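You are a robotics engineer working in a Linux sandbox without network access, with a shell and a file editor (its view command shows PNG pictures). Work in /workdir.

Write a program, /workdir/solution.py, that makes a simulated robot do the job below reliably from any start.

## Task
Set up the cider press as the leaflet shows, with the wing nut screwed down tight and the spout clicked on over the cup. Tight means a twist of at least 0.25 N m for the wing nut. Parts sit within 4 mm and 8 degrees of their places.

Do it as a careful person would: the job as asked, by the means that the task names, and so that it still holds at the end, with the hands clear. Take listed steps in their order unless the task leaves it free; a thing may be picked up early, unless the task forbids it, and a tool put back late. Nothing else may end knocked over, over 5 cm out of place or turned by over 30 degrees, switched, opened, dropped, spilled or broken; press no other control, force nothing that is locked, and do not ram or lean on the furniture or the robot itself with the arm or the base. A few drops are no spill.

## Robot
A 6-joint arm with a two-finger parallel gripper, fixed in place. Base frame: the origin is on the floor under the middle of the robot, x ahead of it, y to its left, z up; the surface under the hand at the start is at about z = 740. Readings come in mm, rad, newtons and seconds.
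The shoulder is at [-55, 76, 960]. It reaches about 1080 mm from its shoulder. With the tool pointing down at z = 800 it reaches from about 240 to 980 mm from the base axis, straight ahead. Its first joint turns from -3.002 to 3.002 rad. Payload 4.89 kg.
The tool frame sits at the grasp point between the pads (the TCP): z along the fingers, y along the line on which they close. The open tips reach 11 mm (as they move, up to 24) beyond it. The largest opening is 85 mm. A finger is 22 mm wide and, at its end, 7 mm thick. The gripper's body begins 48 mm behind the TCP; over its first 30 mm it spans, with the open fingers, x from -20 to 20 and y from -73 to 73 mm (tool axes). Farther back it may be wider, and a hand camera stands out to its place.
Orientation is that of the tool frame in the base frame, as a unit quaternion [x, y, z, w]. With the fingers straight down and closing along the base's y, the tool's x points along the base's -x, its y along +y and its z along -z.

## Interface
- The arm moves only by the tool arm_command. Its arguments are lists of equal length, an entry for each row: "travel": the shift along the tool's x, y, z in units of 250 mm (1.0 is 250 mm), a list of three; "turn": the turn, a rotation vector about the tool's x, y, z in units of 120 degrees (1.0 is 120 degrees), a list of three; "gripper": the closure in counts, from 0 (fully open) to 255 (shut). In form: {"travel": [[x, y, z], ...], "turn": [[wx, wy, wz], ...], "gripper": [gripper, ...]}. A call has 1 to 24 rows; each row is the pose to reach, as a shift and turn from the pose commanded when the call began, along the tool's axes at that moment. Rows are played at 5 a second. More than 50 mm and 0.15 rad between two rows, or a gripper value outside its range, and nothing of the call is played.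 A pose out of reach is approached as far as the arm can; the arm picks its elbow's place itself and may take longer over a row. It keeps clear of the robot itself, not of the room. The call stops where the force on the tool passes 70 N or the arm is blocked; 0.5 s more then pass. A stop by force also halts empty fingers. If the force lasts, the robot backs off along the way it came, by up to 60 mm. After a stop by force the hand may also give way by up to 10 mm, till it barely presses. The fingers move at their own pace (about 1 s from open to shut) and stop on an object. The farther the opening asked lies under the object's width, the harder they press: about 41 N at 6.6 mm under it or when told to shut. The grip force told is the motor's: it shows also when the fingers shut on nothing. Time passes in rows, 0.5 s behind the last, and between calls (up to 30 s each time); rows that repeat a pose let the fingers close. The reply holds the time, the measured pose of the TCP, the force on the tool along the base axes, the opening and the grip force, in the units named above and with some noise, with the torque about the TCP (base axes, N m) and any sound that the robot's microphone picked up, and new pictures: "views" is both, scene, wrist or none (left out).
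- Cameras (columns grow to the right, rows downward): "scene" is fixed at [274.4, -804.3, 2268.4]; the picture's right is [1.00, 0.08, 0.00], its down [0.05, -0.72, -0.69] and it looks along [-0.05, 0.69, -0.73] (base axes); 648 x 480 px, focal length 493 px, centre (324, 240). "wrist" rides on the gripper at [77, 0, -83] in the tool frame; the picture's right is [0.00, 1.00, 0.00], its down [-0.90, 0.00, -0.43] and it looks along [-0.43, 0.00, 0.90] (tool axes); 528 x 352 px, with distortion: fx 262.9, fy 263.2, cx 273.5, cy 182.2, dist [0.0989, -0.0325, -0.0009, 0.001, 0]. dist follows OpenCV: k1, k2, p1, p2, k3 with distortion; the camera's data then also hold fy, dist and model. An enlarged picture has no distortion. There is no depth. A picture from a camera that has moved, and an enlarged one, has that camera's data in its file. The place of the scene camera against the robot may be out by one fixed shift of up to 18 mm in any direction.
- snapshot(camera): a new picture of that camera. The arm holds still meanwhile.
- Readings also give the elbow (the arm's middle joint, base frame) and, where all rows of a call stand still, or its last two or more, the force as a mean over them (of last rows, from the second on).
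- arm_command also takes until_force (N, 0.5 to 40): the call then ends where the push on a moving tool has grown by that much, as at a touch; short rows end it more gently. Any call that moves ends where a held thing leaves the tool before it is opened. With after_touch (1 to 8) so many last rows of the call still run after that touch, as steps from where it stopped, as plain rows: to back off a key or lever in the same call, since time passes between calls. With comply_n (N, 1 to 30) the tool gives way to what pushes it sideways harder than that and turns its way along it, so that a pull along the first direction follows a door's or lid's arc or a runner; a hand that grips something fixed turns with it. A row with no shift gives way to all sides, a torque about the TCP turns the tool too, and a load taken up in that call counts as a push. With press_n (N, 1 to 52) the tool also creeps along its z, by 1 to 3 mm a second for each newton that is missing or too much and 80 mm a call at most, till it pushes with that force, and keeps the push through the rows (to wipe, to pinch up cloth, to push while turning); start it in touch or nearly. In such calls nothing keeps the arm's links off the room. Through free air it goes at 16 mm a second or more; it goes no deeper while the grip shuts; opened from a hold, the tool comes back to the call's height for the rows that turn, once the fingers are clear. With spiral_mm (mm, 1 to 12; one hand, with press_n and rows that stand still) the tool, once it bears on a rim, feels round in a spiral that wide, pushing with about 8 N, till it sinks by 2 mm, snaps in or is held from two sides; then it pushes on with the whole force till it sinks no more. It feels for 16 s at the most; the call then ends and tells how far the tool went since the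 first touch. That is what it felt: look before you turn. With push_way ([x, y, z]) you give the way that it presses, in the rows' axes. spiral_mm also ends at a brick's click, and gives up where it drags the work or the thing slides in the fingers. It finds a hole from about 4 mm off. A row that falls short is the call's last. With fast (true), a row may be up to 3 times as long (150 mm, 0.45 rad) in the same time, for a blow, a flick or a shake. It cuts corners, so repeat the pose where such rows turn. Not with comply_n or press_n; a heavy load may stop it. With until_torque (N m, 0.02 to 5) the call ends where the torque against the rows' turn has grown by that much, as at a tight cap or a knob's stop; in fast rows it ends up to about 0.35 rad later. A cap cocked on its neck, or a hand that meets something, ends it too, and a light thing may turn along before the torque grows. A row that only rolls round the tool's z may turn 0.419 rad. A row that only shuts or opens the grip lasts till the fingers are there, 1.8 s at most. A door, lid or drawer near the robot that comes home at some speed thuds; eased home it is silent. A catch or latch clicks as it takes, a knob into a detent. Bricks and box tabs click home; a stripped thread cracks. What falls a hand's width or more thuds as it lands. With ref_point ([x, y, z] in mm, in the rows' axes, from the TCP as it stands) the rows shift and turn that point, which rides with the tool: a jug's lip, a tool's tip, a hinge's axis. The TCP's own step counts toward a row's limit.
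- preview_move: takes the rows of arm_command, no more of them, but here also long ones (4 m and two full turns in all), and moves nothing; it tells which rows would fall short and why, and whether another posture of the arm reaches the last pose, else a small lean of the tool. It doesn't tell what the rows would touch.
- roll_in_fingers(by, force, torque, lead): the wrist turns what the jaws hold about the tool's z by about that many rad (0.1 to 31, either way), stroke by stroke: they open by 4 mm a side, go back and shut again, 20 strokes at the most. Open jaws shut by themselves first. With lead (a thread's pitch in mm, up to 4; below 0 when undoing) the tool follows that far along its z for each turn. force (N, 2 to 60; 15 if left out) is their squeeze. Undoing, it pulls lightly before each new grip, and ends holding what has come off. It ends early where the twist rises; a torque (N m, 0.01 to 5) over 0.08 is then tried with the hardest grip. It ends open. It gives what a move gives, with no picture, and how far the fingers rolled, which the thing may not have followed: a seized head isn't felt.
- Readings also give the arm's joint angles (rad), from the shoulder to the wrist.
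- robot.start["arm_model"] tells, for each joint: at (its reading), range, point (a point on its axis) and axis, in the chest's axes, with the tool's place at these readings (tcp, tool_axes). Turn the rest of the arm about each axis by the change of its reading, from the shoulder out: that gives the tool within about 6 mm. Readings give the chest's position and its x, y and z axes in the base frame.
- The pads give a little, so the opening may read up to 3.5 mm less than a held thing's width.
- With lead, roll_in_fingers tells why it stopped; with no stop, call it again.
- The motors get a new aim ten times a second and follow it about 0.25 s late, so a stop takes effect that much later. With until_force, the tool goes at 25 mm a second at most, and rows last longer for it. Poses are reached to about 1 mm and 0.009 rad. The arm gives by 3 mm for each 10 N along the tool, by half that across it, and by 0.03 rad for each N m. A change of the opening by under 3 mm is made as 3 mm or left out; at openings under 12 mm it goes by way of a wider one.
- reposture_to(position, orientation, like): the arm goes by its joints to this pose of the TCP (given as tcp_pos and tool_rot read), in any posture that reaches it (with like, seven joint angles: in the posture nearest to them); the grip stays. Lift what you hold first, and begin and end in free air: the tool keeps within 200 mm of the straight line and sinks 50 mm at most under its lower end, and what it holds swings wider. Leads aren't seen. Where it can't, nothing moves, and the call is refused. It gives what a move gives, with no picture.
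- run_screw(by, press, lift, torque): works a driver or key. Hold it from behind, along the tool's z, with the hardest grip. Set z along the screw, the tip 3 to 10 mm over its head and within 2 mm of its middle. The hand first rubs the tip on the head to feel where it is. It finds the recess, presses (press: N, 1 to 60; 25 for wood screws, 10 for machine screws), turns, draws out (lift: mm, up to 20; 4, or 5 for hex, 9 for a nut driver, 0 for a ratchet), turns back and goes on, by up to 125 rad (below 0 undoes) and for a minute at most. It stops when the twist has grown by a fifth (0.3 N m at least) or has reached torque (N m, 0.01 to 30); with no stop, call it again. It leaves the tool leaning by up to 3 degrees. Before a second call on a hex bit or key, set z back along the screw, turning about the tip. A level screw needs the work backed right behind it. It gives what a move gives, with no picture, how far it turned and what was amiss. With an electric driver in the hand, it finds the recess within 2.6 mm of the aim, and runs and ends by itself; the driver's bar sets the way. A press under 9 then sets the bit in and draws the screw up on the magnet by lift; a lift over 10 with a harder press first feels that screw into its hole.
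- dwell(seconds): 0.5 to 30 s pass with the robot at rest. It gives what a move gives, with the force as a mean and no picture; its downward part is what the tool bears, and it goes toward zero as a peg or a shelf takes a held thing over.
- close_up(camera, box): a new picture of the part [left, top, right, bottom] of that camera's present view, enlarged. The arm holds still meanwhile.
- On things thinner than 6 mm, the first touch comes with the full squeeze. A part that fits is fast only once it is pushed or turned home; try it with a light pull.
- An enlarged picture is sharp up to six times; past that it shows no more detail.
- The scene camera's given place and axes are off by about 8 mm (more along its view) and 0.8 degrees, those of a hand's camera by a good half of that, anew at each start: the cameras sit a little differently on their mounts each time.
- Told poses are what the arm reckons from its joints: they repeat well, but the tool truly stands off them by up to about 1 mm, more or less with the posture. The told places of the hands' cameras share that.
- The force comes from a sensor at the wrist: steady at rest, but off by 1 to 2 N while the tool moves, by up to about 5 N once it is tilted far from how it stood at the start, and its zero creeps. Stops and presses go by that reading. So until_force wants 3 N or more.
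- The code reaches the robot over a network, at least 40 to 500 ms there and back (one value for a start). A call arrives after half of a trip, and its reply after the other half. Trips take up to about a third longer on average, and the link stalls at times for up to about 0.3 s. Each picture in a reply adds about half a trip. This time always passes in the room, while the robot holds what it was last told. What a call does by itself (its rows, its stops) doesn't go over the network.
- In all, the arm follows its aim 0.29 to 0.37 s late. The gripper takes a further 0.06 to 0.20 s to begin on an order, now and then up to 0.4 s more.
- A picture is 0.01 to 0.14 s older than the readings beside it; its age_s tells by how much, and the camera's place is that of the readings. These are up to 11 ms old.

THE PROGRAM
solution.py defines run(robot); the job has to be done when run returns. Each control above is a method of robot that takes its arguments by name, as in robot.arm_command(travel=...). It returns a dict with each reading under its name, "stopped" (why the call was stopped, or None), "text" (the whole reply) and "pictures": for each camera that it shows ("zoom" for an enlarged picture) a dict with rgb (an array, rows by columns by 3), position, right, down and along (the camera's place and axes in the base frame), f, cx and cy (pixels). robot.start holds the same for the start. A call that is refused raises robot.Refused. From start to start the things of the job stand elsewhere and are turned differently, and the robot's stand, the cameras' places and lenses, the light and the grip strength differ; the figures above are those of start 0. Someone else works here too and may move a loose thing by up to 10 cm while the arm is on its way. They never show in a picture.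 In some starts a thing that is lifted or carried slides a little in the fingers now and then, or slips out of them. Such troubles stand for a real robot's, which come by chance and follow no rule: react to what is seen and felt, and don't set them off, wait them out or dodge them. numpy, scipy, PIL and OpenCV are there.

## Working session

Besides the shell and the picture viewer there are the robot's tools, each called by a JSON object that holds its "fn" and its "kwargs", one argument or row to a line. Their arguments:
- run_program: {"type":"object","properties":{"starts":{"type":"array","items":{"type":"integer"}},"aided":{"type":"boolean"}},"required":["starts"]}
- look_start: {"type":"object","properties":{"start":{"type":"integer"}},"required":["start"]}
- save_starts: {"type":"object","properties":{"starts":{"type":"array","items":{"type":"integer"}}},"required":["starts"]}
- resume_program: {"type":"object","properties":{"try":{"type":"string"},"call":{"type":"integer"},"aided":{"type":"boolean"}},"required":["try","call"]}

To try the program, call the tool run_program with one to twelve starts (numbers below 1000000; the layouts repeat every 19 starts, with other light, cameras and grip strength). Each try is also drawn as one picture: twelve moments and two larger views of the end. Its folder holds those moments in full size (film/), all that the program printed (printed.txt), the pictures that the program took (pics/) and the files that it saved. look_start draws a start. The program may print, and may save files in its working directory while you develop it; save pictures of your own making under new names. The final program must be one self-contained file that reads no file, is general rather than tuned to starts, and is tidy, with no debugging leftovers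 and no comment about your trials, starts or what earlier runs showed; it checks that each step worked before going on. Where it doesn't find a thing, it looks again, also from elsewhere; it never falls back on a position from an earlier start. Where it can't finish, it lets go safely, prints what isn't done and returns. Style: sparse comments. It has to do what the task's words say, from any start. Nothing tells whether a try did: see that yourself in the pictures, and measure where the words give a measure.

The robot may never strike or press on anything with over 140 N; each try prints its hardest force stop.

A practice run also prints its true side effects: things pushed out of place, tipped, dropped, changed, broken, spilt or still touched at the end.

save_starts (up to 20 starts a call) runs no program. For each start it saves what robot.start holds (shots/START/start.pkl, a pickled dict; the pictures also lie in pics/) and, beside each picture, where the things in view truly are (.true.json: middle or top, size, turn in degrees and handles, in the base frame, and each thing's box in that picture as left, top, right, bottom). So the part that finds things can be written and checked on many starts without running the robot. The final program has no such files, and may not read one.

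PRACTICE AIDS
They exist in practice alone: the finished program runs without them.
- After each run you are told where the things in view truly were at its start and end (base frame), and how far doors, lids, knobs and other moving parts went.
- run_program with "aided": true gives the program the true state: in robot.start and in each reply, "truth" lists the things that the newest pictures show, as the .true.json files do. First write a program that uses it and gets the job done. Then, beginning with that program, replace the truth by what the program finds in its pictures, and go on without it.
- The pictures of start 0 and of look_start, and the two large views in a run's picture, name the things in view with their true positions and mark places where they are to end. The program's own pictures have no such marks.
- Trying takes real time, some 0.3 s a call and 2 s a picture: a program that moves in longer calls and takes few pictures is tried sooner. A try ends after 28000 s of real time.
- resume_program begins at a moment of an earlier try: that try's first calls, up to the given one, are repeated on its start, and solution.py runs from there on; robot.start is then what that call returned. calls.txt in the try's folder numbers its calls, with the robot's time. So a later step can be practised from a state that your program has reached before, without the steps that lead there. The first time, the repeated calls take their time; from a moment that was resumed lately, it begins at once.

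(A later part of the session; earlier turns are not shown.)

```bash
cd /workdir; cat src/f_job.py | sed -n 1,470p
```

```text
# ---------------------------------------------------------------- the job

class Thing:
    def __init__(self, kind, T, score=0.0):
        self.kind, self.T, self.score, self.shape = kind, T, score, SHAPES[kind]
        self.examined = False

    @property
    def middle(self):
        return put(self.T, self.shape.middle)

    @property
    def plain(self):
        """Whether the pictures leave no doubt that it is there."""
        return self.score > SURE + 0.05 * (self.kind not in ('basket', 'tray'))

    def cloud(self):
        return put(self.T, self.shape.cloud())


# A part to take, the tool's pose in its frame, the width held, the opening, and where the tool sets it aside.
Choice = collections.namedtuple('Choice', 'thing G width opening aside')
# The leaflet's steps: the part, its seat in the stand's frame, and the height at which it first meets something.
STEPS = [('drain plate', flat(0, 0, 67), POST_TOP), ('basket', flat(0, 0, 71), POST_TOP),
         ('half board', flat(0, 0, 130.8), 146), ('half board', flat(0, 0, 130.8, 180), 146),
         ('block', flat(24, 0, 150.8, 90), 158.8), ('block', flat(-24, 0, 150.8, 90), 158.8),
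         ('block', flat(0, 24, 164.8), 172.8), ('block', flat(0, -24, 164.8), 172.8),
         ('pressure plate', flat(0, 0, 186.8), POST_TOP), ('wing nut', flat(0, 0, 206.5), POST_TOP),
         ('cup', flat(0, RING_Y, 14.4), 17.3), ('spout', flat(0, -99, 64), 77.4)]
TABLE, TRAY_FLOOR, HIGH = 740.0, 6.0, POST_TOP + 25
AREA = np.array([(-530, -220, -1e3), (530, 230, 1e3)])
LOOSE = ('tray', 'basket', 'drain plate', 'half board', 'pressure plate', 'cup', 'block', 'wing nut', 'spout')
FAINT, SURE, GOOD = 0.34, 0.42, 0.58
PITCH = 1.75
SNUG, TWIST = 0.12, 0.45


def alike(kind, T):
    """The poses that a part can't be told from."""
    return [T @ flat(0, 0, 0, a) for a in range(0, 360, PERIOD[kind] or 15)]


def rests(kind):
    """The ways up in which a fallen part may lie, each with its lowest point at zero."""
    for tipped in range(0, 91 if kind == 'block' else 181, 18):
        n = max(1, round(PERIOD[kind] * np.sin(np.radians(tipped)) / 20))
        for spin in np.arange(n) * PERIOD[kind] / n:
            R = about(X, tipped) @ about(Z, spin)
            yield pose(-Z * (SHAPES[kind].v @ R[2]).min(), R)


class Job:
    def __init__(self, robot):
        self.arm = Arm(robot)
        self.stand, self.located = flat(0, 0, TABLE), False
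        self.press = SHAPES['stand']
        self.things, self.fitted, self.doubted, self.unsure, self.failed = [], [], [], [], []
        self.held, self.choice, self.widths, self.zero, self.to_pour = None, None, None, 0.0, False

    @property
    def table(self):
        return self.stand[2, 3]

    @property
    def bench(self):
        """The frame of the working area: midway between the trays, turned like the stand."""
        trays = [t.T[:3, 3] for t in self.things if t.kind == 'tray']
        return pose(np.mean(trays, 0) if len(trays) == 2 else put(self.stand, [0, -44, 0]), self.stand[:3, :3])

    # ------------------------------------------------------------ moving

    def bulk(self, T):
        """Points that enclose the hand, the wrist and the held part at this pose."""
        ways = np.array([X, -X, Y, -Y])
        points = [hand_corners(T, self.arm.width), put(T, 58 * ways - 150 * Z)]
        points += [knuckle + KNUCKLE * (ways - Z) for knuckle in self.arm.knuckles(T)]
        if self.held:
            points.append(put(T @ self.held.T, self.held.shape.v))
        return np.vstack(points)

    def raised(self, T, height):
        return self.arm.within_reach(moved(T, Z * max(0, (self.table + height - self.bulk(T)[:, 2]).max())))

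    def over(self, T, hang=0.0):
        """The pose at the height for crossing the table. A part is carried low, except near the press,
        which may have been shifted between the trays, and near what stands behind and left of them."""
        if not self.held:
            return self.raised(T, HIGH)
        near = [put(t.T, t.shape.v)[:, 2].max() - self.table for t in self.things if norm((t.middle - T[:3, 3])[:2]) < 330]
        low = 20 + max(14, *near, 46 * any(map(self.missing, LOOSE)), 86 * self.missing('basket'))
        for _ in range(2):
            points = self.bulk(T)
            (x, y, _), (u, v, _) = put(inv(self.bench), points).T, put(inv(self.stand), points).T
            free = np.min([np.hypot(u, np.maximum(0, np.abs(v) - 100)) - 90, x - AREA[0, 0], AREA[1, 1] - y], 0)
            T = self.raised(T, hang + np.clip(HIGH - 2.5 * free, low, HIGH))
        return T

    def route(self, start, end):
        """Level poses from start to end. A part is taken well in from the table's front edge before it is raised."""
        if not self.held:
            return self.arm.between(start, end, 130, turning=0.37)[:-1]
        front = -put(inv(self.stand) @ start @ self.held.T, self.held.shape.middle)[1]
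        inward = moved(start, front * self.stand[:3, 1])
        stops = [start] + [inward] * int(front > 20 and end[2, 3] > start[2, 3] + 40 and self.arm.spare(inward) > 0) + [end]
        poses = [T for A, B in zip(stops, stops[1:]) for T in self.arm.between(A, B, 42, turning=0.25)]
        return [moved(T, Z * (min(start[2, 3], end[2, 3]) - T[2, 3])) for T in poses[:-1]]

    def cross(self, T, hang=0.0):
        """Up and across to over T, if need be by way of an upright hand. Returns whether it got there."""
        arm, T = self.arm, self.over(T, hang)
        for target in (T, None, T):
            level = about(unit(np.cross(Z, arm.aim[:3, 2])), 180 - lean(arm.aim)) @ arm.aim[:3, :3]
            start = self.over(arm.aim, hang)
            end = self.raised(pose(arm.aim[:3, 3], level), HIGH + hang) if target is None else target
            across = [self.over(U, hang) for U in self.route(start, end)]
            arm.go(self.raised(arm.aim, 30 if self.held else 90), start, *across, end, step=22 if self.held else 45, free=True)
            if norm(apart(T, arm.T) * [1, 1, 1, 50, 50, 50]) < 6:
                return True
            note('NOT THERE', arm.text[-300:])
        return False

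    def travel(self, T):
        """Across to T and down to it by touch. Returns whether the way was free."""
        arm = self.arm
        d = apart(T, arm.aim)
        if (norm(d[:2]) > 12 or norm(d[3:]) > 0.15) and not self.cross(T):
            return False
        if norm(apart(T, arm.aim)[:3]) < 1 or arm.go(self.raised(T, 90), T, step=20, free=True, until_force=10):
            return True
        note('STOPPED', arm.text)
        arm.go(self.raised(arm.aim, 90), self.raised(arm.aim, HIGH), free=True)
        return False

    def slide_in(self, T):
        """Brings a part to over its seat in front of the press: low, from the side and by touch."""
        arm, points, T = self.arm, put(self.stand, self.press_cloud()), self.raised(T, 97)
        side = np.copysign(1, put(inv(self.stand), arm.aim[:3, 3])[0]) * self.stand[:3, 0]
        path = [moved(T, s * side) for s in range(200, -1, -20)]
        if all(arm.spare(U) > 0 and self.room(U, (arm.width,), points) > 3 for U in path) and self.travel(path[0]):
            if not arm.go(T, step=20, free=True, until_force=6):
                note('SLIDE STOPPED', arm.text)
                arm.go(path[0], step=20, free=True)

    def vantage(self, point, distance, bearing, tilt=-12.0, below=-10.0):
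        """Brings the camera to look at a point, leaning as much as the arm's reach calls for."""
        outward = np.cross(unit((point - self.arm.base) * [1, 1, 0]), Z)
        for extra, turned in itertools.product((0, 6, -6, 12, -12, 18, 24, 30, 36, 44), (0, 25, -25)):
            T = self.arm.aimed(point, about(outward, extra) @ upright(bearing + turned, tilt), distance, below)
            if self.arm.spare(T) > 5 and abs(self.arm.roll(T)) < 2.8:
                self.travel(T)
                return
        self.travel(self.raised(self.arm.aimed(point, upright(0, 15), distance, below), HIGH))

    # ------------------------------------------------------------ seeing

    def in_the_way(self, but=()):
        """What may hide things from the camera."""
        shapes = [(fingers_shape(self.arm.width), self.arm.T), (self.press, self.stand)]
        shapes += [(t.shape, t.T) for t in self.things if t.kind != 'tray']
        if self.held:
            shapes.append((self.held.shape, self.arm.T @ self.held.T))
        return [(shape, T) for shape, T in shapes if not any(T is U or shape is U for U in but)]

    def look(self, points=None, margin=0.0):
        view = self.arm.look(points, margin)
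        view.blockers = self.in_the_way([self.press] + [t.T for t in self.things])
        return view

    def others(self, but=None):
        shapes = [(self.press, self.stand)] + [(t.shape, t.T) for t in self.things if t.kind != 'tray']
        return [(shape, T) for shape, T in shapes if T is not but]

    def spot_stand(self, view, guesses=()):
        """The stand's pose that a view bears out best, and how well."""
        guesses = [*guesses, *(T for T, _ in Plan(view, self.table, 4.0).candidates(self.press, 360, 2))]
        return max((fit(self.press, T, [view], (6, 6, 5, 0.6, 0.6, 1.8), count=600) for T in guesses), key=lambda f: f[1])

    def find_stand(self):
        """Looks where the stand was last seen, then along an arc in front of the robot."""
        arc = [about(Z, angle) @ [700, 0, self.table] for angle in (25, 5, 45, -20, 65, -45)]
        for point in [self.stand[:3, 3]] * self.located + arc:
            self.vantage(point, 560, heading(self.stand) + 90 if self.fitted else 20, below=-12)
            for guess, _ in Plan(self.look(), self.table, 4.0, point, 400).candidates(self.press, 360, 3):
                T, score = self.spot_stand(self.look(put(guess, self.press.v), 50))
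                note('spot stand', T[:3, 3], heading(T), score)
                if score > SURE:
                    self.stand, self.located = flat(*T[:2, 3], self.table, heading(T)), True
                    return
        raise Trouble('the press stand was not found')

    def calibrate(self):
        """Looks at the stand from all round, which tells how the camera sits on the hand."""
        stations = [(0, 0, 330), (180, 0, 330), (90, 25, 360), (45, -15, 380), (-90, -5, 260)]
        for _ in range(4):
            self.find_stand()
            views, alone = [], []
            for bearing, tilt, distance in stations:
                self.vantage(put(self.stand, [0, -15, 90]), distance, heading(self.stand) + bearing, tilt, -8)
                view = self.look(put(self.stand, self.press.v), 18)
                T, score = self.spot_stand(view, [self.stand])
                note('calibration view', score)
                if score < SURE or norm(apart(T, self.stand)[:2]) > 40:
                    break
                views.append((view, T))
                alone.append(score)
            else:
                T, mount, scores = fit_mount(self.press, self.stand, views, self.arm.mount)
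                note('mount', mount[:3, 3], np.degrees(rotvec(mount[:3, :3])), T[:3, 3], heading(T), scores)
                if min(np.subtract(scores, alone)) > -0.09:
                    self.stand, self.arm.mount = T, mount
                    return
        raise Trouble('the camera could not be set against the stand')

    def floor_at(self, point):
        on_tray = any(np.all(np.abs(put(inv(t.T), point)[:2]) < (138, 128)) for t in self.things if t.kind == 'tray')
        return self.table + TRAY_FLOOR * on_tray

    def on_table(self, point):
        """The nearest point over the table, the leaflet with its pictures of the parts left out."""
        q = put(inv(self.bench), point)
        beside_leaflet = abs(q[0] - 30) > 290
        return put(self.bench, np.clip(q, AREA[0], AREA[1] + 90 * Y * beside_leaflet))

    def missing(self, kind):
        total = 2 if kind == 'tray' else sum(step[0] == kind for step in STEPS)
        known = self.things + self.fitted + [self.held] * bool(self.held)
        return total - sum(t.kind == kind for t in known)

    def taken(self, new):
        """Whether a find stands where something else is known to be."""
        if new.kind == 'tray':
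            return any(t.kind == 'tray' and norm(t.middle - new.middle) < 240 for t in self.things)
        if sum(t.kind == new.kind and norm(t.middle - new.middle) < 8 for t in self.doubted) > 1:
            return True
        if norm(self.on_table(new.middle) - new.middle) > 15:
            return True
        outlines = [cv2.convexHull(put(T, shape.v)[:, :2].astype(np.float32)) for shape, T in self.others()]
        own = cv2.convexHull(put(new.T, new.shape.v)[:, :2].astype(np.float32))
        return any(cv2.intersectConvexConvex(own, o)[0] > 0.3 * cv2.contourArea(own) for o in outlines)

    def detect(self, views):
        """Adds the missing things that these views show, the large ones first; better finds replace doubtful ones."""
        plans = {}
        for kind in LOOSE:
            found = [t for t in self.things if t.kind == kind and not t.plain and not t.examined]
            self.things = [t for t in self.things if t not in found]
            wanted, shape = self.missing(kind), SHAPES[kind]
            cell, z = (4.0, self.table) if kind == 'tray' else (1.5, self.table + TRAY_FLOOR / 2)
            for view in views if wanted > 0 else []:
                plan = plans.setdefault((id(view), cell), None) or Plan(view, z, cell, extent=380)
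                plans[id(view), cell] = plan
                for T, merit in plan.candidates(shape, PERIOD[kind], wanted + 4):
                    new = Thing(kind, T)
                    if merit < 0.4 or self.taken(new) or any(norm(new.middle - t.middle) < 4 for t in found):
                        continue
                    if kind != 'tray':
                        T = moved(T, Z * (self.floor_at(new.middle) - z))
                    doubt = (3, 3, 0 if kind == 'tray' else 1, 0, 0, 3 * bool(PERIOD[kind]))
                    new.T, new.score = fit(shape, T, views, doubt, blockers=self.others())
                    if kind == 'basket':
                        new.T = by_lugs([new.T], views, self.others())
                    found.append(new)
            for new in sorted(found, key=lambda t: -t.score):
                if new.score > SURE - 0.04 and self.missing(kind) > 0 and not self.taken(new):
                    note('found', kind, put(inv(self.stand), new.middle), new.score)
                    self.things.append(new)

    def survey(self, round_):
        """Looks over the table on both sides of the stand; each round from somewhere else."""
        bearing, x = [(90, 300), (45, 330), (135, 270), (90, 0), (90, 420), (-60, 300)][round_]
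        views = []
        for side, y in ((-1, 80), (-1, -100), (1, -100), (1, 80))[:4 if x else 2]:
            self.vantage(put(self.bench, [side * x, y, 0]), 500, heading(self.stand) + bearing, -10, -6)
            views.append(self.look(put(self.bench, [[side * x + i * 215, y + k * 140, 10] for i in (-1, 1) for k in (-1, 1)])))
        self.detect(views)

    def take_stock(self):
        for round_ in range(3):
            self.survey(round_)
            if all(t.plain for t in self.things) and not any(map(self.missing, LOOSE)):
                return

    def buried(self, thing):
        """Whether a find would lie inside the table or something else."""
        points = thing.cloud()[::7]
        inner = thing.middle + 0.85 * (points - thing.middle)
        under = points[:, 2] < self.floor_at(thing.middle) - 1
        for shape, T in self.others():
            if norm(put(T, shape.middle) - thing.middle) < shape.radius + thing.shape.radius:
                under |= shape.hides(put(inv(T), thing.middle + 3000 * Z), put(inv(T), inner), 3)
        return under.mean() > 0.35 or points[:, 2].min() < self.table - 5

    def relief(self, point):
        """Returns a function that tells how high the known things stand at places round a point."""
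        def cells(points):
            return tuple(np.clip((points[:, :2] - point[:2]) / 5 + 70, 0, 139).astype(int).T)

        heights, points = np.full((140, 140), self.table), self.obstacles(None)
        points = points[points[:, 2] < point[2] + 35]
        np.maximum.at(heights, cells(points), points[:, 2])
        return lambda points: heights[cells(points)]

    def sightings(self, kind, point, margin, hints=()):
        """Poses, any way up, in which a part may lie near a point, as seen from three sides; the best first."""
        x, views = put(inv(self.stand), point)[0], []
        for bearing, tilt in ((90, -12), (90, 15), (10 if x > 230 or -200 < x < 0 else 170, 15)):
            self.vantage(point, 400, heading(self.stand) + bearing, tilt)
            views.append(self.look([point], margin))
        keep(self, kind, point, margin, views)
        return self.sight(kind, point, margin, views, hints)

    def guesses(self, kind, point, margin, view):
        """Poses that one view suggests for a part near a point, each resting on what lies under it."""
        shape, relief, z = SHAPES[kind], self.relief(point), max(self.floor_at(point), point[2] - 15)
        known = [(self.press, self.stand)] + [(t.shape, t.T) for t in self.things]
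        plan = Plan(view, z, max(1.2, margin / 75), point, 1.3 * margin, known)
        found = [Thing(kind, T, merit - put(rest, shape.middle)[2] / 300) for rest in rests(kind)
                 for T, merit in plan.candidates(shape, 360 if rest[2, 2] < 1 else PERIOD[kind], 4, rest)]
        for guess in sorted(found, key=lambda t: -t.score):
            ray, risen = view.eye - guess.middle, 0.0
            for _ in range(2):
                points = guess.cloud()[::5]
                rise = max(np.percentile(relief(points) - points[:, 2], 88), self.floor_at(guess.middle) - points[:, 2].min())
                guess.T, risen = moved(guess.T, rise * ray / ray[2]), risen + rise
            if abs(risen) < max(45, 0.75 * shape.radius) and not self.buried(guess):
                yield guess

    def sight(self, kind, point, margin, views, hints=()):
        shape, others, found = SHAPES[kind], self.others(), []
        for guess in [*hints, *itertools.islice(self.guesses(kind, point, margin, views[0]), 30)]:
            along = pose(guess.middle, turn(np.cross(Z, unit(views[0].eye - guess.middle))))
            T = fit(shape, guess.T, views, (1.5, 1.5, 10, 7, 7, 4), along, others)[0]
            thing = Thing(kind, *fit(shape, T, views, (1, 1, 2, 3, 3, 2), pose(put(T, shape.middle)), others))
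            if not self.buried(thing) and norm(self.on_table(thing.middle) - thing.middle) < 15:
                found.append(thing)
        found.sort(key=lambda t: (0.3 - t.score) * sum(len(trace.points) for trace in traces_of(shape, t.T, views, others, 350)))
        for thing in found[:1] if kind == 'basket' else []:
            thing.T = by_lugs([thing.T, thing.T @ pose(2 * shape.middle, about(X, 180))], views, others)
        note('sightings', kind, margin, *[(*put(inv(self.stand), t.middle).astype(int).tolist(), round(lean(t.T)), round(t.score, 2)) for t in found[:24:4]])
        return found

    def examine(self, kind, point, hints=()):
        """Looks closely at where a part seems to be. Returns whether it is there."""
        for thing in self.sightings(kind, point, SHAPES[kind].radius + 22, hints)[:1]:
            thing.examined = True
            note('EXAMINED', kind, put(inv(self.stand), thing.middle).round(), round(lean(thing.T)), thing.score)
            if thing.plain:
                self.things.append(thing)
                return True
            self.unsure.append(thing)
        return False

    def venture(self, kind, least):
        """Takes the best of the faint finds for the part; the grip will tell."""
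        tried = [t.middle for t in self.doubted if t.examined]
        faint = [t for t in self.unsure if t.kind == kind and t.score > least and all(norm(t.middle - p) > 8 for p in tried)]
        self.things += sorted(faint, key=lambda t: -t.score)[:1]
        note('VENTURE', len(faint))

    def hunt(self, kind, site):
        """Looks round a site for a part that has fallen or been moved. Returns whether it was found."""
        found = [t for t in self.sightings(kind, site, 150) if t.score > FAINT - 0.06 * (kind == 'basket')]
        places = found[:1] + [t for t in found if norm(t.middle - found[0].middle) > 30][:1]
        return any(self.examine(kind, p.middle, [t for t in found if norm(t.middle - p.middle) <= 30][:4]) for p in places)

    def sites(self, point):
        """Where something that was last seen at this point may have come down, the likeliest first."""
        top = max([70] + [put(t.T, t.shape.v)[:, 2].max() for t in self.fitted if t.kind != 'wing nut'])
        away = norm(point[:2] - self.stand[:2, 3])
        levels = sorted({top + 15, min(top, 150) + 15, 85}, reverse=True) * int(away < 150 and point[2] > self.table + 60)
        on_press = [put(self.stand, [0, 0, z]) for z in levels]
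        below = [self.on_table(np.r_[point[:2], self.table + 15])]
        return on_press + below if away < 50 else below + on_press

    def searches(self, kind):
        """One search after another for a part whose place isn't known."""
        last = [t.middle for t in self.doubted if t.kind == kind][-1:]
        grid = [put(self.bench, [x, y, 15]) for x in (-400, -150, 150, 400) for y in (-115, 115)]
        grid.sort(key=lambda p: norm(p - last[0]) if last else 0)
        sites = (self.sites(*last) if last else []) + grid + [put(self.bench, [x, 240, 15]) for x in (-380, 420)]
        for round_ in range(6):
            yield self.survey(round_)
            for site in (2 * sites)[4 * round_:4 * round_ + 4]:
                yield self.hunt(kind, site)
            yield self.venture(kind, max(FAINT, SURE - 0.02 * (round_ + 1)))

    def refit(self, thing, views, doubt=3.0):
        """Fits a loose thing anew: lying flat, or else propped on something. Returns how well it is borne out."""
        yaw = doubt * bool(PERIOD[thing.kind])
        others = self.others(thing.T)
        level = flat(*thing.T[:2, 3], self.floor_at(thing.middle), heading(thing.T))
        T, score = fit(thing.shape, level, views, (doubt, doubt, 0.6, 0.2, 0.2, yaw), blockers=others)
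        loose = (1.5, 1.5, 1.5, 2.5, 2.5, 2.5) if thing.examined else (doubt, doubt, 2.5, 6, 6, yaw)
        U, propped = fit(thing.shape, thing.T, views, loose, pose(thing.middle), others)
        note('refit', thing.kind, score, propped, lean(U), U[2, 3] - level[2, 3], T[:3, 3] - thing.T[:3, 3])
        lies_flat = lean(thing.T) < 12 and thing.T[2, 3] - level[2, 3] < 7 and score > propped - 0.05
        thing.T, thing.score = (T, score) if lies_flat else (U, propped)
        if thing.kind == 'basket':
            thing.T = by_lugs([thing.T], views, others)
        return thing.score

    def measure_stand(self):
        """Finds the stand anew after it has moved."""
        for _ in range(3):
            self.find_stand()
            views = []
            for bearing, tilt in ((90, 10), (0, 0), (180, 0)):
                self.vantage(put(self.stand, [0, -15, 90]), 370, heading(self.stand) + bearing, tilt, -12)
                views.append(self.look(put(self.stand, self.press.v), 14))
            T, score = fit(self.press, self.stand, views, (3, 3, 0.5, 0, 0, 1), count=900)
            note('measured stand', T[:3, 3] - self.stand[:3, 3], heading(T), score)
            if score > SURE:
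                self.stand = flat(*T[:2, 3], self.table, heading(T))
                return
        raise Trouble('the press stand could not be measured')

    def check_stand(self, view):
        """The stand's pose as this view bears it out, or None if it has moved."""
        T, score = fit(self.press, self.stand, [view], (1.5, 1.5, 0.8, 0.15, 0.15, 0.6), count=1400)
        d = apart(T, self.stand)
        note('stand', d[:3], np.degrees(d[5]), score)
        if score > SURE and norm(d[:2]) < 2.5:
            seen = nudged(self.stand, 0.6 * d)
            self.stand = nudged(self.stand, 0.25 * d * [1, 1, 0, 0, 0, 1])
            return seen

    # ------------------------------------------------------------ taking

    def press_cloud(self):
        return np.vstack([SHAPES['stand'].cloud()] + [t.cloud() for t in self.fitted])

    def obstacles(self, but):
        return np.vstack([put(self.stand, self.press_cloud())] + [t.cloud() for t in self.things if t is not but])

    def room(self, T, widths, points, up=Z):
        """The least clearance on the way down to a pose."""
        corners = np.vstack([hand_corners(T, w) for w in widths])
        leftmost = put(inv(self.bench), np.vstack([corners, corners + 120 * up]))[:, 0].min()
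        least = min(corners[:, 2].min() - self.table, leftmost - AREA[0, 0] + 22)
        for knuckle in self.arm.knuckles(T):
            least = min(least, norm(points[::5] - knuckle).min() - KNUCKLE, knuckle[2] - self.table - KNUCKLE - 20)
        points = points[norm(points[:, :2] - T[:2, 3]) < 230]
        for k, shift in enumerate((0 * up, 12 * up, 30 * up, 60 * up, 120 * up, 120 * up + 60 * Z)):
            for width in widths[:1] if k else widths:
                if least > 0:
                    least = min(least, clearance(moved(T, shift), width, points))
        return least

    def ease(self, T, shift):
        """A cost for how near a pose is to the arm's limits, to what stands round the table, and to grips that failed."""
        spare = min(self.arm.spare(T), self.arm.spare(moved(T, shift)))
        if spare < 0 or -T[2, 2] < STEEPEST:
            return np.inf
        x, y, _ = put(inv(self.bench), self.arm.knuckles(T)).T
        beyond = np.hypot(np.maximum(0, AREA[0, 0] + KNUCKLE - x), np.maximum(0, y - AREA[1, 1])).max()
        failures = sum(norm(apart(T, F) * [1, 1, 1, 40, 40, 40]) < 20 for F in self.failed)
        return max(0, 1 - spare / 25) + 4 * max(0, abs(self.arm.roll(T)) - 2.4) + (beyond / 30) ** 2 + 2 * failures

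    def seating(self, kind, seat, entry, G, widths):
        """The best way round to seat a part that is held so: its cost and the seat."""
        points, options = put(self.stand, self.press_cloud()), []
        for U in alike('cup' if kind == 'wing nut' else kind, seat):
            T = self.stand @ U @ G
            backward = (self.stand[:3, :3].T @ -T[:3, 2])[1]
            camera = (self.stand[:3, :3].T @ T[:3, 0])[1]
            options.append((self.ease(T, (entry - seat[2, 3] + 20) * Z) + 2 * max(0, backward) + 0.2 * camera
                            + (kind == 'wing nut') * abs(self.arm.roll(T) + 1.7), U))
        best = (np.inf, seat)
```

```bash
cd /workdir; cat src/f_job.py | sed -n 470,925p
```

```text
        best = (np.inf, seat)
        for cost, U in sorted(options, key=lambda o: o[0]):
            if cost < best[0]:
                cost += 3 * max(0, 0.8 - self.room(self.stand @ U @ G, widths, points))
                best = min(best, (cost, U), key=lambda b: b[0])
        return best

    def plan(self, things, seat, entry):
        """The best part to take and the grip for it. One that can't go straight to its seat is set aside first."""
        kind, best = things[0].kind, (np.inf, None)
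        for cost, G, width, opening in sorted(grips(kind, self.to_pour), key=lambda g: g[0]):
            if cost > best[0]:
                break
            cost += self.seating(kind, seat, entry, G, (opening, width))[0]
            for thing in things if cost < best[0] else []:
                points = self.obstacles(thing)
                for U in alike(kind, thing.T):
                    T = U @ G
                    total = cost + self.ease(T, 45 * way_up(T)) + 0.1 * norm(rotvec(T[:3, :3] @ self.arm.T[:3, :3].T))
                    for wide in (min(85, opening + 6), opening):
                        if total < best[0]:
                            room = self.room(T, (wide, width), points, way_up(T))
                            tight = 0.3 * (wide == opening) + max(0, 1 - room / 5) + 50 * (room < 0.5) - min(0, room)
                            if total + tight < best[0]:
                                best = (total + tight, Choice(thing, inv(thing.T) @ T, width, wide, None))
        note('plan', kind, best[0])
        return best[1] if best[0] < 12 else self.plan_aside(things[0]) or best[1]

    def free_spots(self, thing):
        """The roomiest places on the trays."""
        spots = [put(t.T, [x, y, TRAY_FLOOR]) for t in self.things if t.kind == 'tray' for x in (-60, 0, 60) for y in (-55, 0, 55)]
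        spots = spots or [np.r_[thing.middle[:2], self.floor_at(thing.middle)]]
        points = np.vstack([put(T, shape.v) for shape, T in self.others(thing.T)])
        room = [min(150, norm((points - p)[:, :2]).min()) - norm(p - thing.middle) / 50 for p in spots]
        return [spots[i] for i in np.argsort(room)[::-1][:3]]

    def landing(self, thing, U, widths):
        """Where to set a thing aside with the tool at U over a floor at zero: the cost and the tool's pose."""
        points = self.obstacles(thing)
        ends = [flat(*spot, angle) @ U for spot in self.free_spots(thing) for angle in range(0, 360, 30)]
        ends = sorted(((self.ease(T, 60 * Z), T) for T in ends), key=lambda e: e[0])
        return next((e for e in ends if self.room(e[1], widths, points, way_up(e[1])) > 1), (np.inf, None))

    def plan_aside(self, thing):
        """A grip with which a fallen part can be set down on a free spot, as nearly upright as may be."""
        points, options, best = self.obstacles(thing), [], (np.inf, None)
        for cost, G, width in loose_grips(thing.kind, -thing.T[2, :3]):
            T, opening = thing.T @ G, min(85, width + 12)
            if -T[2, 2] > STEEPEST and hand_corners(T, opening)[:, 2].min() > self.floor_at(thing.middle):
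                righting, U = set_down_lean(thing.shape, G, opening)
                options.append((cost + righting + np.radians(180 - lean(T)) ** 2 + self.ease(T, 45 * way_up(T)), G, width, opening, U))
        for cost, G, width, opening, U in sorted(options, key=lambda o: o[0]):
            if cost >= best[0]:
                break
            T = thing.T @ G
            room = self.room(T, (opening, width), points, way_up(T))
            cost += max(0, 1 - room / 4)
            sliding = [moved(G, thing.T[:3, :3].T @ way_up(T) * s) for s in (0, 10, 25)]
            if cost >= best[0] or room < 0.7 or clearance(G, width + 3, thing.shape.cloud()) < 0.3 or min(
                    clearance(S, opening, thing.shape.cloud()) for S in sliding) < 1:
                continue
            ease, end = self.landing(thing, U, (opening, width))
            if cost + ease < best[0]:
                best = (cost + ease, Choice(thing, G, width, opening, end))
        note('PLAN ASIDE', thing.kind, best[0], len(options), best[1] and (best[1].width, round(lean(best[1].aside @ inv(best[1].G)))))
        return best[1]

    def close_look(self, thing, views):
        """Looks at a thing and its neighbours from where the hand is; forgets what isn't as it was."""
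        views.append(self.look(put(thing.T, thing.shape.v), 45 if not views else 12))
        if len(views) == 1:
            for t in [t for t in self.things if t is not thing and t.kind != 'tray']:
                if Trace(views[0], t.shape, t.T, self.others(t.T)).shown > 0.7 and self.refit(t, views) < FAINT:
                    self.forget(t)
        least = min(SURE, 0.85 * thing.score) if thing.examined else SURE if thing.kind == 'basket' else GOOD
        if self.refit(thing, views[-1:]) > least and (len(views) == 1 or self.refit(thing, views, 1.0) > min(least, SURE)):
            return True
        self.second_look(thing)
        return False

    def second_look(self, thing):
        self.forget(thing)
        if not self.examine(thing.kind, thing.middle, [thing]):
            self.hunt(thing.kind, thing.middle)

    def forget(self, thing):
        self.things = [t for t in self.things if t is not thing]
        self.doubted.append(thing)

    def reach_down(self, T, up):
        """Brings the open fingers down round a part. Returns whether they got there."""
        arm = self.arm
        if arm.go(moved(T, 8 * up), step=8, until_force=6) and arm.go(T, step=2, until_force=5):
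            return True
        note('touch on the way down', arm.T[:3, 3] - T[:3, 3], arm.force)
        near = arm.T[2, 3] - T[2, 3] < 3
        arm.go(moved(arm.aim, up))
        return near

    def pick(self, things, seat, entry):
        """One try at lifting one of these parts. Returns the choice if it is in the hand."""
        arm, views = self.arm, []
        for looking in (True, False):
            choice = self.plan(things, seat, entry)
            if not choice:
                if things[0].examined and things[0].plain:
                    raise Trouble(f'there is no way to grip the {things[0].kind}')
                return self.forget(things[0]) if things[0].examined else self.second_look(things[0])
            things, T = [choice.thing], choice.thing.T @ choice.G
            up = way_up(T)
            there = self.travel(arm.within_reach(moved(T, 120 * up)))
            there = there and (looking or arm.go(moved(T, 45 * up), step=20, free=True, until_force=8))
            if not there:
                self.failed.append(T)
                arm.lift(40)
                self.measure_stand()
            if not there or not self.close_look(choice.thing, views):
                return None
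        planned, T = T, choice.thing.T @ choice.G
        if norm(apart(T, planned)[:3]) > 8:
            return None
        arm.jaws(choice.opening)
        arm.go(moved(T, 45 * up))
        if not (self.reach_down(T, up) and arm.grasp(choice.width, 0 if choice.aside is None else 12)):
            note('MISSED', arm.width, arm.squeeze, arm.force, arm.T[:3, 3] - T[:3, 3])
            arm.jaws(choice.opening)
            arm.go(moved(T, 45 * up), step=15)
            self.failed.append(T)
            return self.second_look(choice.thing)
        note('gripped', arm.width, arm.squeeze, arm.force, arm.T[:3, 3] - T[:3, 3])
        self.things.remove(choice.thing)
        self.unsure, self.failed = [], []
        self.held, self.choice = Thing(choice.thing.kind, inv(choice.G)), choice
        self.widths = (grips(self.held.kind)[0][3] if choice.aside is None else choice.opening, choice.width)
        arm.lift(20, step=8)
        note('lifted', arm.width, arm.squeeze, arm.force, arm.moment)
        return choice

    def set_aside(self, T, hang=0.0, force=4):
        """Puts the held part down by touch and sees how it has come to lie."""
        arm, held = self.arm, self.held
        self.cross(T, hang)
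        free = arm.force[2]
        arm.go(arm.within_reach(moved(T, (hang + 20) * Z)), step=20, free=True, until_force=8)
        if arm.force[2] - free < 5:
            arm.go(moved(T, -15 * Z), step=2, until_force=force)
        middle = put(arm.T @ held.T, held.shape.middle)
        arm.jaws(max(self.widths[0], arm.width + 8))
        self.held = None
        arm.go(moved(arm.aim, 60 * way_up(arm.aim)), step=10, free=True)
        arm.jaws(85)
        self.second_look(Thing(held.kind, flat(*middle[:2], self.floor_at(middle) + 15) @ pose(-held.shape.middle)))

    def put_back(self):
        """Lays down a part that has turned in the fingers. It may hang low; the tray turns it back."""
        thing, hang = self.choice.thing, 2 * self.held.shape.radius
        T, self.held.T = thing.T @ self.choice.G, inv(self.choice.G)
        end = self.landing(thing, moved(T, -np.r_[T[:2, 3], self.floor_at(thing.middle)]), self.widths)[1]
        T = T if end is None else end
        self.set_aside(T, hang, 9)

    def take(self, kind, seat, entry):
        searches, tries = self.searches(kind), 0
        while tries < 12:
            self.arm.jaws(85)
            things = [t for t in self.things if t.kind == kind]
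            if not things:
                if next(searches, 'none left') == 'none left':
                    raise Trouble(f'the {kind} was not found')
                continue
            tries += 1
            if self.in_cup(things[0]):
                self.empty_cup(things[0])
                searches = self.searches(kind)
                continue
            choice = self.pick([t for t in things if t.examined] or things, seat, entry)
            if choice and choice.aside is None:
                return
            if choice:
                self.set_aside(choice.aside)
                searches = self.searches(kind)
        raise Trouble(f'the {kind} could not be taken')

    # ------------------------------------------------------------ seating

    def check_held(self):
        """Measures how the part sits in the fingers. Returns whether that is still much as it was taken."""
        held, T = self.held, self.arm.T
        view = self.look(put(T @ held.T, held.shape.v), 10)
        view.blockers = view.blockers[:1]
        pads = T @ pose(Z * (tip_reach(self.arm.width) - 6))
        fits = [fit(held.shape, T @ held.T, [view], doubt, pads, count=600)
                for doubt in ((1.2, 0.8, 1.2, 2, 2, 2), (4, 0.8, 4, 1.5, 9, 1.5), (3, 1, 3, 6, 6, 6))]
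        U, score = max(zip(fits, (0.03, 0.01, 0)), key=lambda f: f[0][1] + f[1])[0]
        note('held', (inv(T) @ U)[:3, 3] - held.T[:3, 3], np.degrees(rotvec((inv(T) @ U)[:3, :3] @ held.T[:3, :3].T)), [f[1] for f in fits])
        held.T = inv(T) @ U
        slid = apart(U @ self.choice.G @ inv(T) @ pads, pads)
        return score > 0.68 * self.choice.thing.score and norm(slid[:3]) < 8 and norm(slid[3:]) < np.radians(12)

    def line_up(self, seat, entry):
        """Brings the held part over its seat. Returns the tool's pose that puts it there."""
        arm, held = self.arm, self.held
        hover = (entry - seat[2, 3] + 14) * Z
        for _ in range(3):
            for _ in range(4 * self.travel(moved(self.stand @ seat @ inv(held.T), hover))):
                if not self.check_held():
                    note('ASKEW', held.kind)
                    self.put_back()
                    raise Askew
                S = self.check_stand(self.look(put(self.stand, self.press.v), 10))
                if S is None:
                    break
                T = S @ seat @ inv(held.T)
                off = apart(moved(S @ seat, hover), arm.T @ held.T)
                note('off', off[:3], np.degrees(off[3:]))
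                arm.go(moved(T, hover))
                if norm(off[:2]) < 1.5 and norm(off[3:]) < 0.04:
                    return T
            self.measure_stand()
        raise Trouble(f'the {held.kind} could not be lined up with the press')

    def lower(self, T, depth, enough=2.5):
        """Lowers the hand by touch, giving way where the part rubs; depth is how far above T the part first
        meets something. Returns whether it came within enough of T."""
        arm, free = self.arm, self.arm.force
        legs = [(depth + 3, 5, 5), (max(depth - 8, 3), 1.5, 5), (4, 5, 7), (-3, 1, 5)]
        for _ in range(4):
            for height, step, force in legs:
                if arm.aim[2, 3] - T[2, 3] > height + 0.5:
                    done = arm.go(moved(T, height * Z), step=step, until_force=force)
                    note('lower', height, arm.T[:3, 3] - T[:3, 3], arm.force - free, bool(arm.stopped))
                    if not done or arm.force[2] - free[2] > 3:
                        break
            if arm.T[2, 3] - T[2, 3] < enough:
                return True
            arm.nudge(-Z * max(0, 6 - arm.force[2] + free[2]) / 3)
            aside = (arm.force - free) * [1, 1, 0]
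            note('aside', arm.T[:3, 3] - T[:3, 3], arm.force - free)
            if norm(aside) < 1.5:
                break
            T = moved(T, 0.8 * unit(aside))
            arm.go(moved(T, (arm.T[2, 3] - T[2, 3] + 1.5) * Z), step=3)
        return arm.T[2, 3] - T[2, 3] < enough

    def set_down(self, seat, entry, enough=2.5):
        """Lowers the held part onto its seat, feeling round it if need be. Returns the tool's pose for that seat."""
        arm = self.arm
        for k in range(10):
            aside = about(Z, 100 * k) @ X * (1.3 + 0.1 * k) * (k > 1)
            T = moved(self.line_up(seat, entry), aside)
            self.zero = arm.moment[2]
            if self.lower(T, entry - seat[2, 3], enough):
                return T
            arm.go(moved(arm.aim, (T[2, 3] + entry - seat[2, 3] + 14 - arm.aim[2, 3]) * Z), step=8)
        raise Trouble(f'the {self.held.kind} would not go into its place')

    def let_go(self, lift):
        arm = self.arm
        arm.jaws(max(arm.width, self.widths[0]))
        self.held = None
        arm.lift(15, step=4)
        arm.lift(lift, step=25)

    def in_place(self, kind, seat):
        """Whether the part is seen in its seat."""
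        shape = SHAPES[kind]
        self.arm.jaws(85)
        for bearing in (None, 90, 20, 160):
            if bearing is not None:
                self.vantage(put(self.stand @ seat, shape.middle), 280, heading(self.stand) + bearing, 0, -12)
            view = self.look(put(self.stand @ seat, shape.v), 30)
            whole = Shape(*self.press.solids, *[placed(solid, seat) for solid in shape.solids])
            S = fit(whole, self.stand, [view], (1, 1, 0.8, 0.15, 0.15, 0.5), count=1400)[0]
            T, score = fit(shape, S @ seat, [view], (1.5, 1.5, 1.5, 2, 2, 2 * bool(PERIOD[kind])), blockers=[(self.press, S)])
            d = apart(T, S @ seat)
            note('seated', kind, d[:3], np.degrees(d[3:]), score)
            if score > min(SURE, 0.8 * self.choice.thing.score) and norm(d[:3]) < 3 and norm(d[3:]) < np.radians(4.5):
                self.fitted.append(Thing(kind, seat))
                self.press = whole
                return True
        return False

    # ------------------------------------------------------------ the nut and the spout

    def stroke(self, axis, gap, twist):
        """Turns the gripped nut by up to half a turn; gap is its height over the plate. Returns the twist reached."""
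        arm, start, done = self.arm, self.arm.aim, 0.0
        push = 1.2 * (gap > 9)

        def turned(angle):
            return axis @ flat(0, 0, -PITCH * angle / 360 - push * min(1, angle / 20), -angle) @ inv(axis) @ start

        most = 0
        while most < 180 and arm.spare(turned(most + 4)) > 0 and arm.roll(turned(most + 4)) > arm.roll(turned(most)):
            most += 4
        snug = twist >= SNUG
        while done < most - 1 and twist < TWIST:
            running = not snug and gap - PITCH * (done + 90) / 360 > 1.2
            span = min(most - done, 90 if running else 4 if snug else 16)
            rows = [turned(a) for a in np.linspace(done, done + span, int(span / 7) + 2)[1:]]
            arm.play(rows + rows[-1:], **({'until_torque': 0.25} if running else {}))
            done = 90 + wrap(heading(start) - heading(arm.aim) - 90)
            twist = SNUG if arm.stopped else arm.moment[2] - self.zero
            snug = twist >= SNUG or (snug and done < 12)
            note('twist', done, twist, arm.T[:3, 3] - arm.aim[:3, 3], arm.force, arm.moment, arm.width, bool(arm.stopped))
        return twist

    def screw(self, T):
        """Screws the nut down from the post's end, taking a new grip for each half turn."""
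        arm, shape, seated, twist = self.arm, self.held.shape, (T @ self.held.T)[2, 3], 0.0
        N, (_, G, width, _) = arm.aim @ self.held.T, grips('wing nut')[0]
        for _ in range(26):
            spins = range(0, 180, 15)
            if arm.holds:
                with contextlib.suppress(Slip):
                    twist, spins = self.stroke(flat(*N[:3, 3]), N[2, 3] - seated, twist), [0]
            N, clear = arm.T @ self.held.T, 30 * Z * (len(spins) > 1)
            arm.jaws(85)
            self.held, self.zero = None, arm.moment[2]
            arm.go(moved(arm.aim, clear))
            view = self.look(put(N, shape.v), 10)
            N, score = max((fit(shape, N @ flat(0, 0, 0, a), [view], (1, 1, 1, 0.5, 0.5, 4), count=600) for a in spins),
                           key=lambda f: f[1])
            note('nut' if len(spins) == 1 else 'NUT LOOSE', N[:3, 3] - [*self.stand[:2, 3], seated], lean(N), score)
            if score < SURE or (twist >= TWIST and N[2, 3] - seated > 3):
                break
            if twist >= TWIST:
                return heading(inv(self.stand) @ N)
            N = min(alike('wing nut', flat(*N[:3, 3], heading(N))), key=lambda U: abs(arm.roll(U @ G) + 1.35))
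            arm.go(moved(N @ G, clear), N @ G)
            self.zero = (self.zero + arm.moment[2]) / 2
            self.held = Thing('wing nut', inv(G))
            arm.grasp(width)
            note('regrip', arm.width, arm.force, arm.T[:3, 3] - arm.aim[:3, 3])
        raise Trouble('the wing nut could not be screwed down tight')

    def click_on(self, seat, entry):
        """Sets the spout on its ledge, slides it back against the pan and pushes till it snaps in."""
        arm = self.arm
        for _ in range(4):
            self.set_down(moved(seat, -3.5 * Y), entry)
            back = self.stand[:3, 1]
            arm.nudge(0.3 * Z)
            free = arm.force
            for _ in range(8):
                arm.nudge(back)
                note('back', arm.force - free)
                if (free - arm.force) @ back > 2.5:
                    arm.nudge(-1.2 * back)
                    break
            rest, fast = arm.aim, False
            while not fast and arm.force[2] - free[2] < 30 and rest[2, 3] - arm.aim[2, 3] < 16:
                arm.nudge(-Z)
                fast = 'snap' in arm.text or 'click' in arm.text
                note('push', arm.T[:3, 3] - rest[:3, 3], arm.force - free, fast)
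            arm.go(moved(arm.aim, Z * (arm.force[2] - free[2]) / 2.6), step=3)
            if fast or not arm.go(moved(arm.aim, 12 * Z), step=1, until_force=4):
                return
        raise Trouble('the spout would not click on')

    def in_cup(self, thing):
        return any(t.kind == 'cup' and norm(put(self.stand, t.middle) - thing.middle) < 20 for t in self.fitted)

    def pour(self):
        """Tips the held cup out as low over a tray as the arm allows."""
        arm, options = self.arm, []
        spots = [put(t.T, [0, y, TRAY_FLOOR]) for t in self.things if t.kind == 'tray' for y in (-40, 0, 40)]
        for spot, bearing in itertools.product(spots, range(-45, 100, 15)):
            path = [self.over(pose(spot, upright(bearing, tilt))) for tilt in POURING]
            sideways = abs(path[-1][:3, 2] @ arm.wrist(path[-1][:3, 3], path[-1][:3, 2])[1])
            if min(map(arm.spare, path)) > 10 and sideways < 0.7:
                options.append((max(norm(T[:3, 3] - spot) for T in path), path))
        note('POUR', len(options), sorted(round(o[0]) for o in options)[:5])
        for _, path in sorted(options, key=lambda o: o[0])[:1]:
            if self.cross(path[0]):
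                arm.go(*path, *path[-1:] * 4, *path[::-1], step=20)
                note('poured', arm.text)
                self.doubted.append(Thing('spout', flat(*path[-1][:2, 3], self.table)))

    def empty_cup(self, thing):
        """Takes the cup out again, tips out what has fallen into it and puts it back."""
        self.forget(thing)
        cup, self.to_pour = self.fitted.pop(), True
        self.press = Shape(*self.press.solids[:-len(cup.shape.solids)])
        self.things.append(Thing('cup', self.stand @ cup.T))
        self.step(*STEPS[len(self.fitted)])
        self.to_pour = False
        self.hunt(thing.kind, [t for t in self.doubted if t.kind == thing.kind][-1].middle)

    # ------------------------------------------------------------ the steps

    def place(self, seat, entry):
        kind = self.held.kind
        if self.to_pour:
            self.pour()
        if kind in ('cup', 'spout'):
            self.slide_in(self.stand @ seat @ inv(self.held.T))
        if kind == 'wing nut':
            return flat(*seat[:3, 3], self.screw(self.set_down(seat, entry, enough=entry - seat[2, 3] - 3.5)))
        (self.click_on if kind == 'spout' else self.set_down)(seat, entry)
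        return seat

    def step(self, kind, seat, entry):
        for _ in range(12):
            try:
                self.take(kind, seat, entry)
                seat = self.seating(kind, seat, entry, inv(self.held.T), self.widths)[1]
                seat = self.place(seat, entry)
                last = self.stand @ seat
            except Askew:
                continue
            except Slip:
                last = self.arm.T @ self.held.T
                note('SLIP' if self.arm.stopped else 'slip', kind, put(inv(self.stand) @ last, self.held.shape.middle).round())
            at_seat = norm((last - self.stand @ seat)[:2, 3]) < 30
            self.let_go(max(50, POST_TOP - seat[2, 3]) if at_seat else 20)
            if at_seat and self.in_place(kind, seat):
                return
            save(self, 'slip%d' % STATE['calls'])
            self.arm.jaws(85)
            self.doubted.append(Thing(kind, last))
            any(self.hunt(kind, site) for site in self.sites(self.doubted[-1].middle))
        raise Trouble(f'the {kind} is not in its place')

    def withdraw(self):
        """Puts back what is still in the hand, unless it is fast, and leaves the hand clear."""
        arm = self.arm
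        with contextlib.suppress(Slip):
            if arm.holds and arm.go(moved(arm.aim, 15 * Z), step=2, until_force=6):
                self.travel(moved(self.choice.thing.T @ self.choice.G, 20 * Z))
                arm.go(moved(arm.aim, -250 * Z), step=4, until_force=5)
        if self.held:
            self.let_go(20)
        arm.go(self.raised(arm.aim, 90), self.raised(arm.aim, POST_TOP + 80), free=True)


def run(robot):
    job = Job(robot)
    try:
        job.calibrate()
        job.take_stock()
        for step in STEPS:
            job.step(*step)
            save(job, 's%d' % len(job.fitted))
        print('The cider press is set up.')
    except Exception as trouble:
        note('TRACE', traceback.format_exc())
        print(f'Stopped: {trouble}. Not done:', ', '.join(kind for kind, *_ in STEPS[len(job.fitted):]))
    try:
        job.withdraw()
    except robot.Refused as trouble:
        print(f'The hand is not clear: {trouble}')
```

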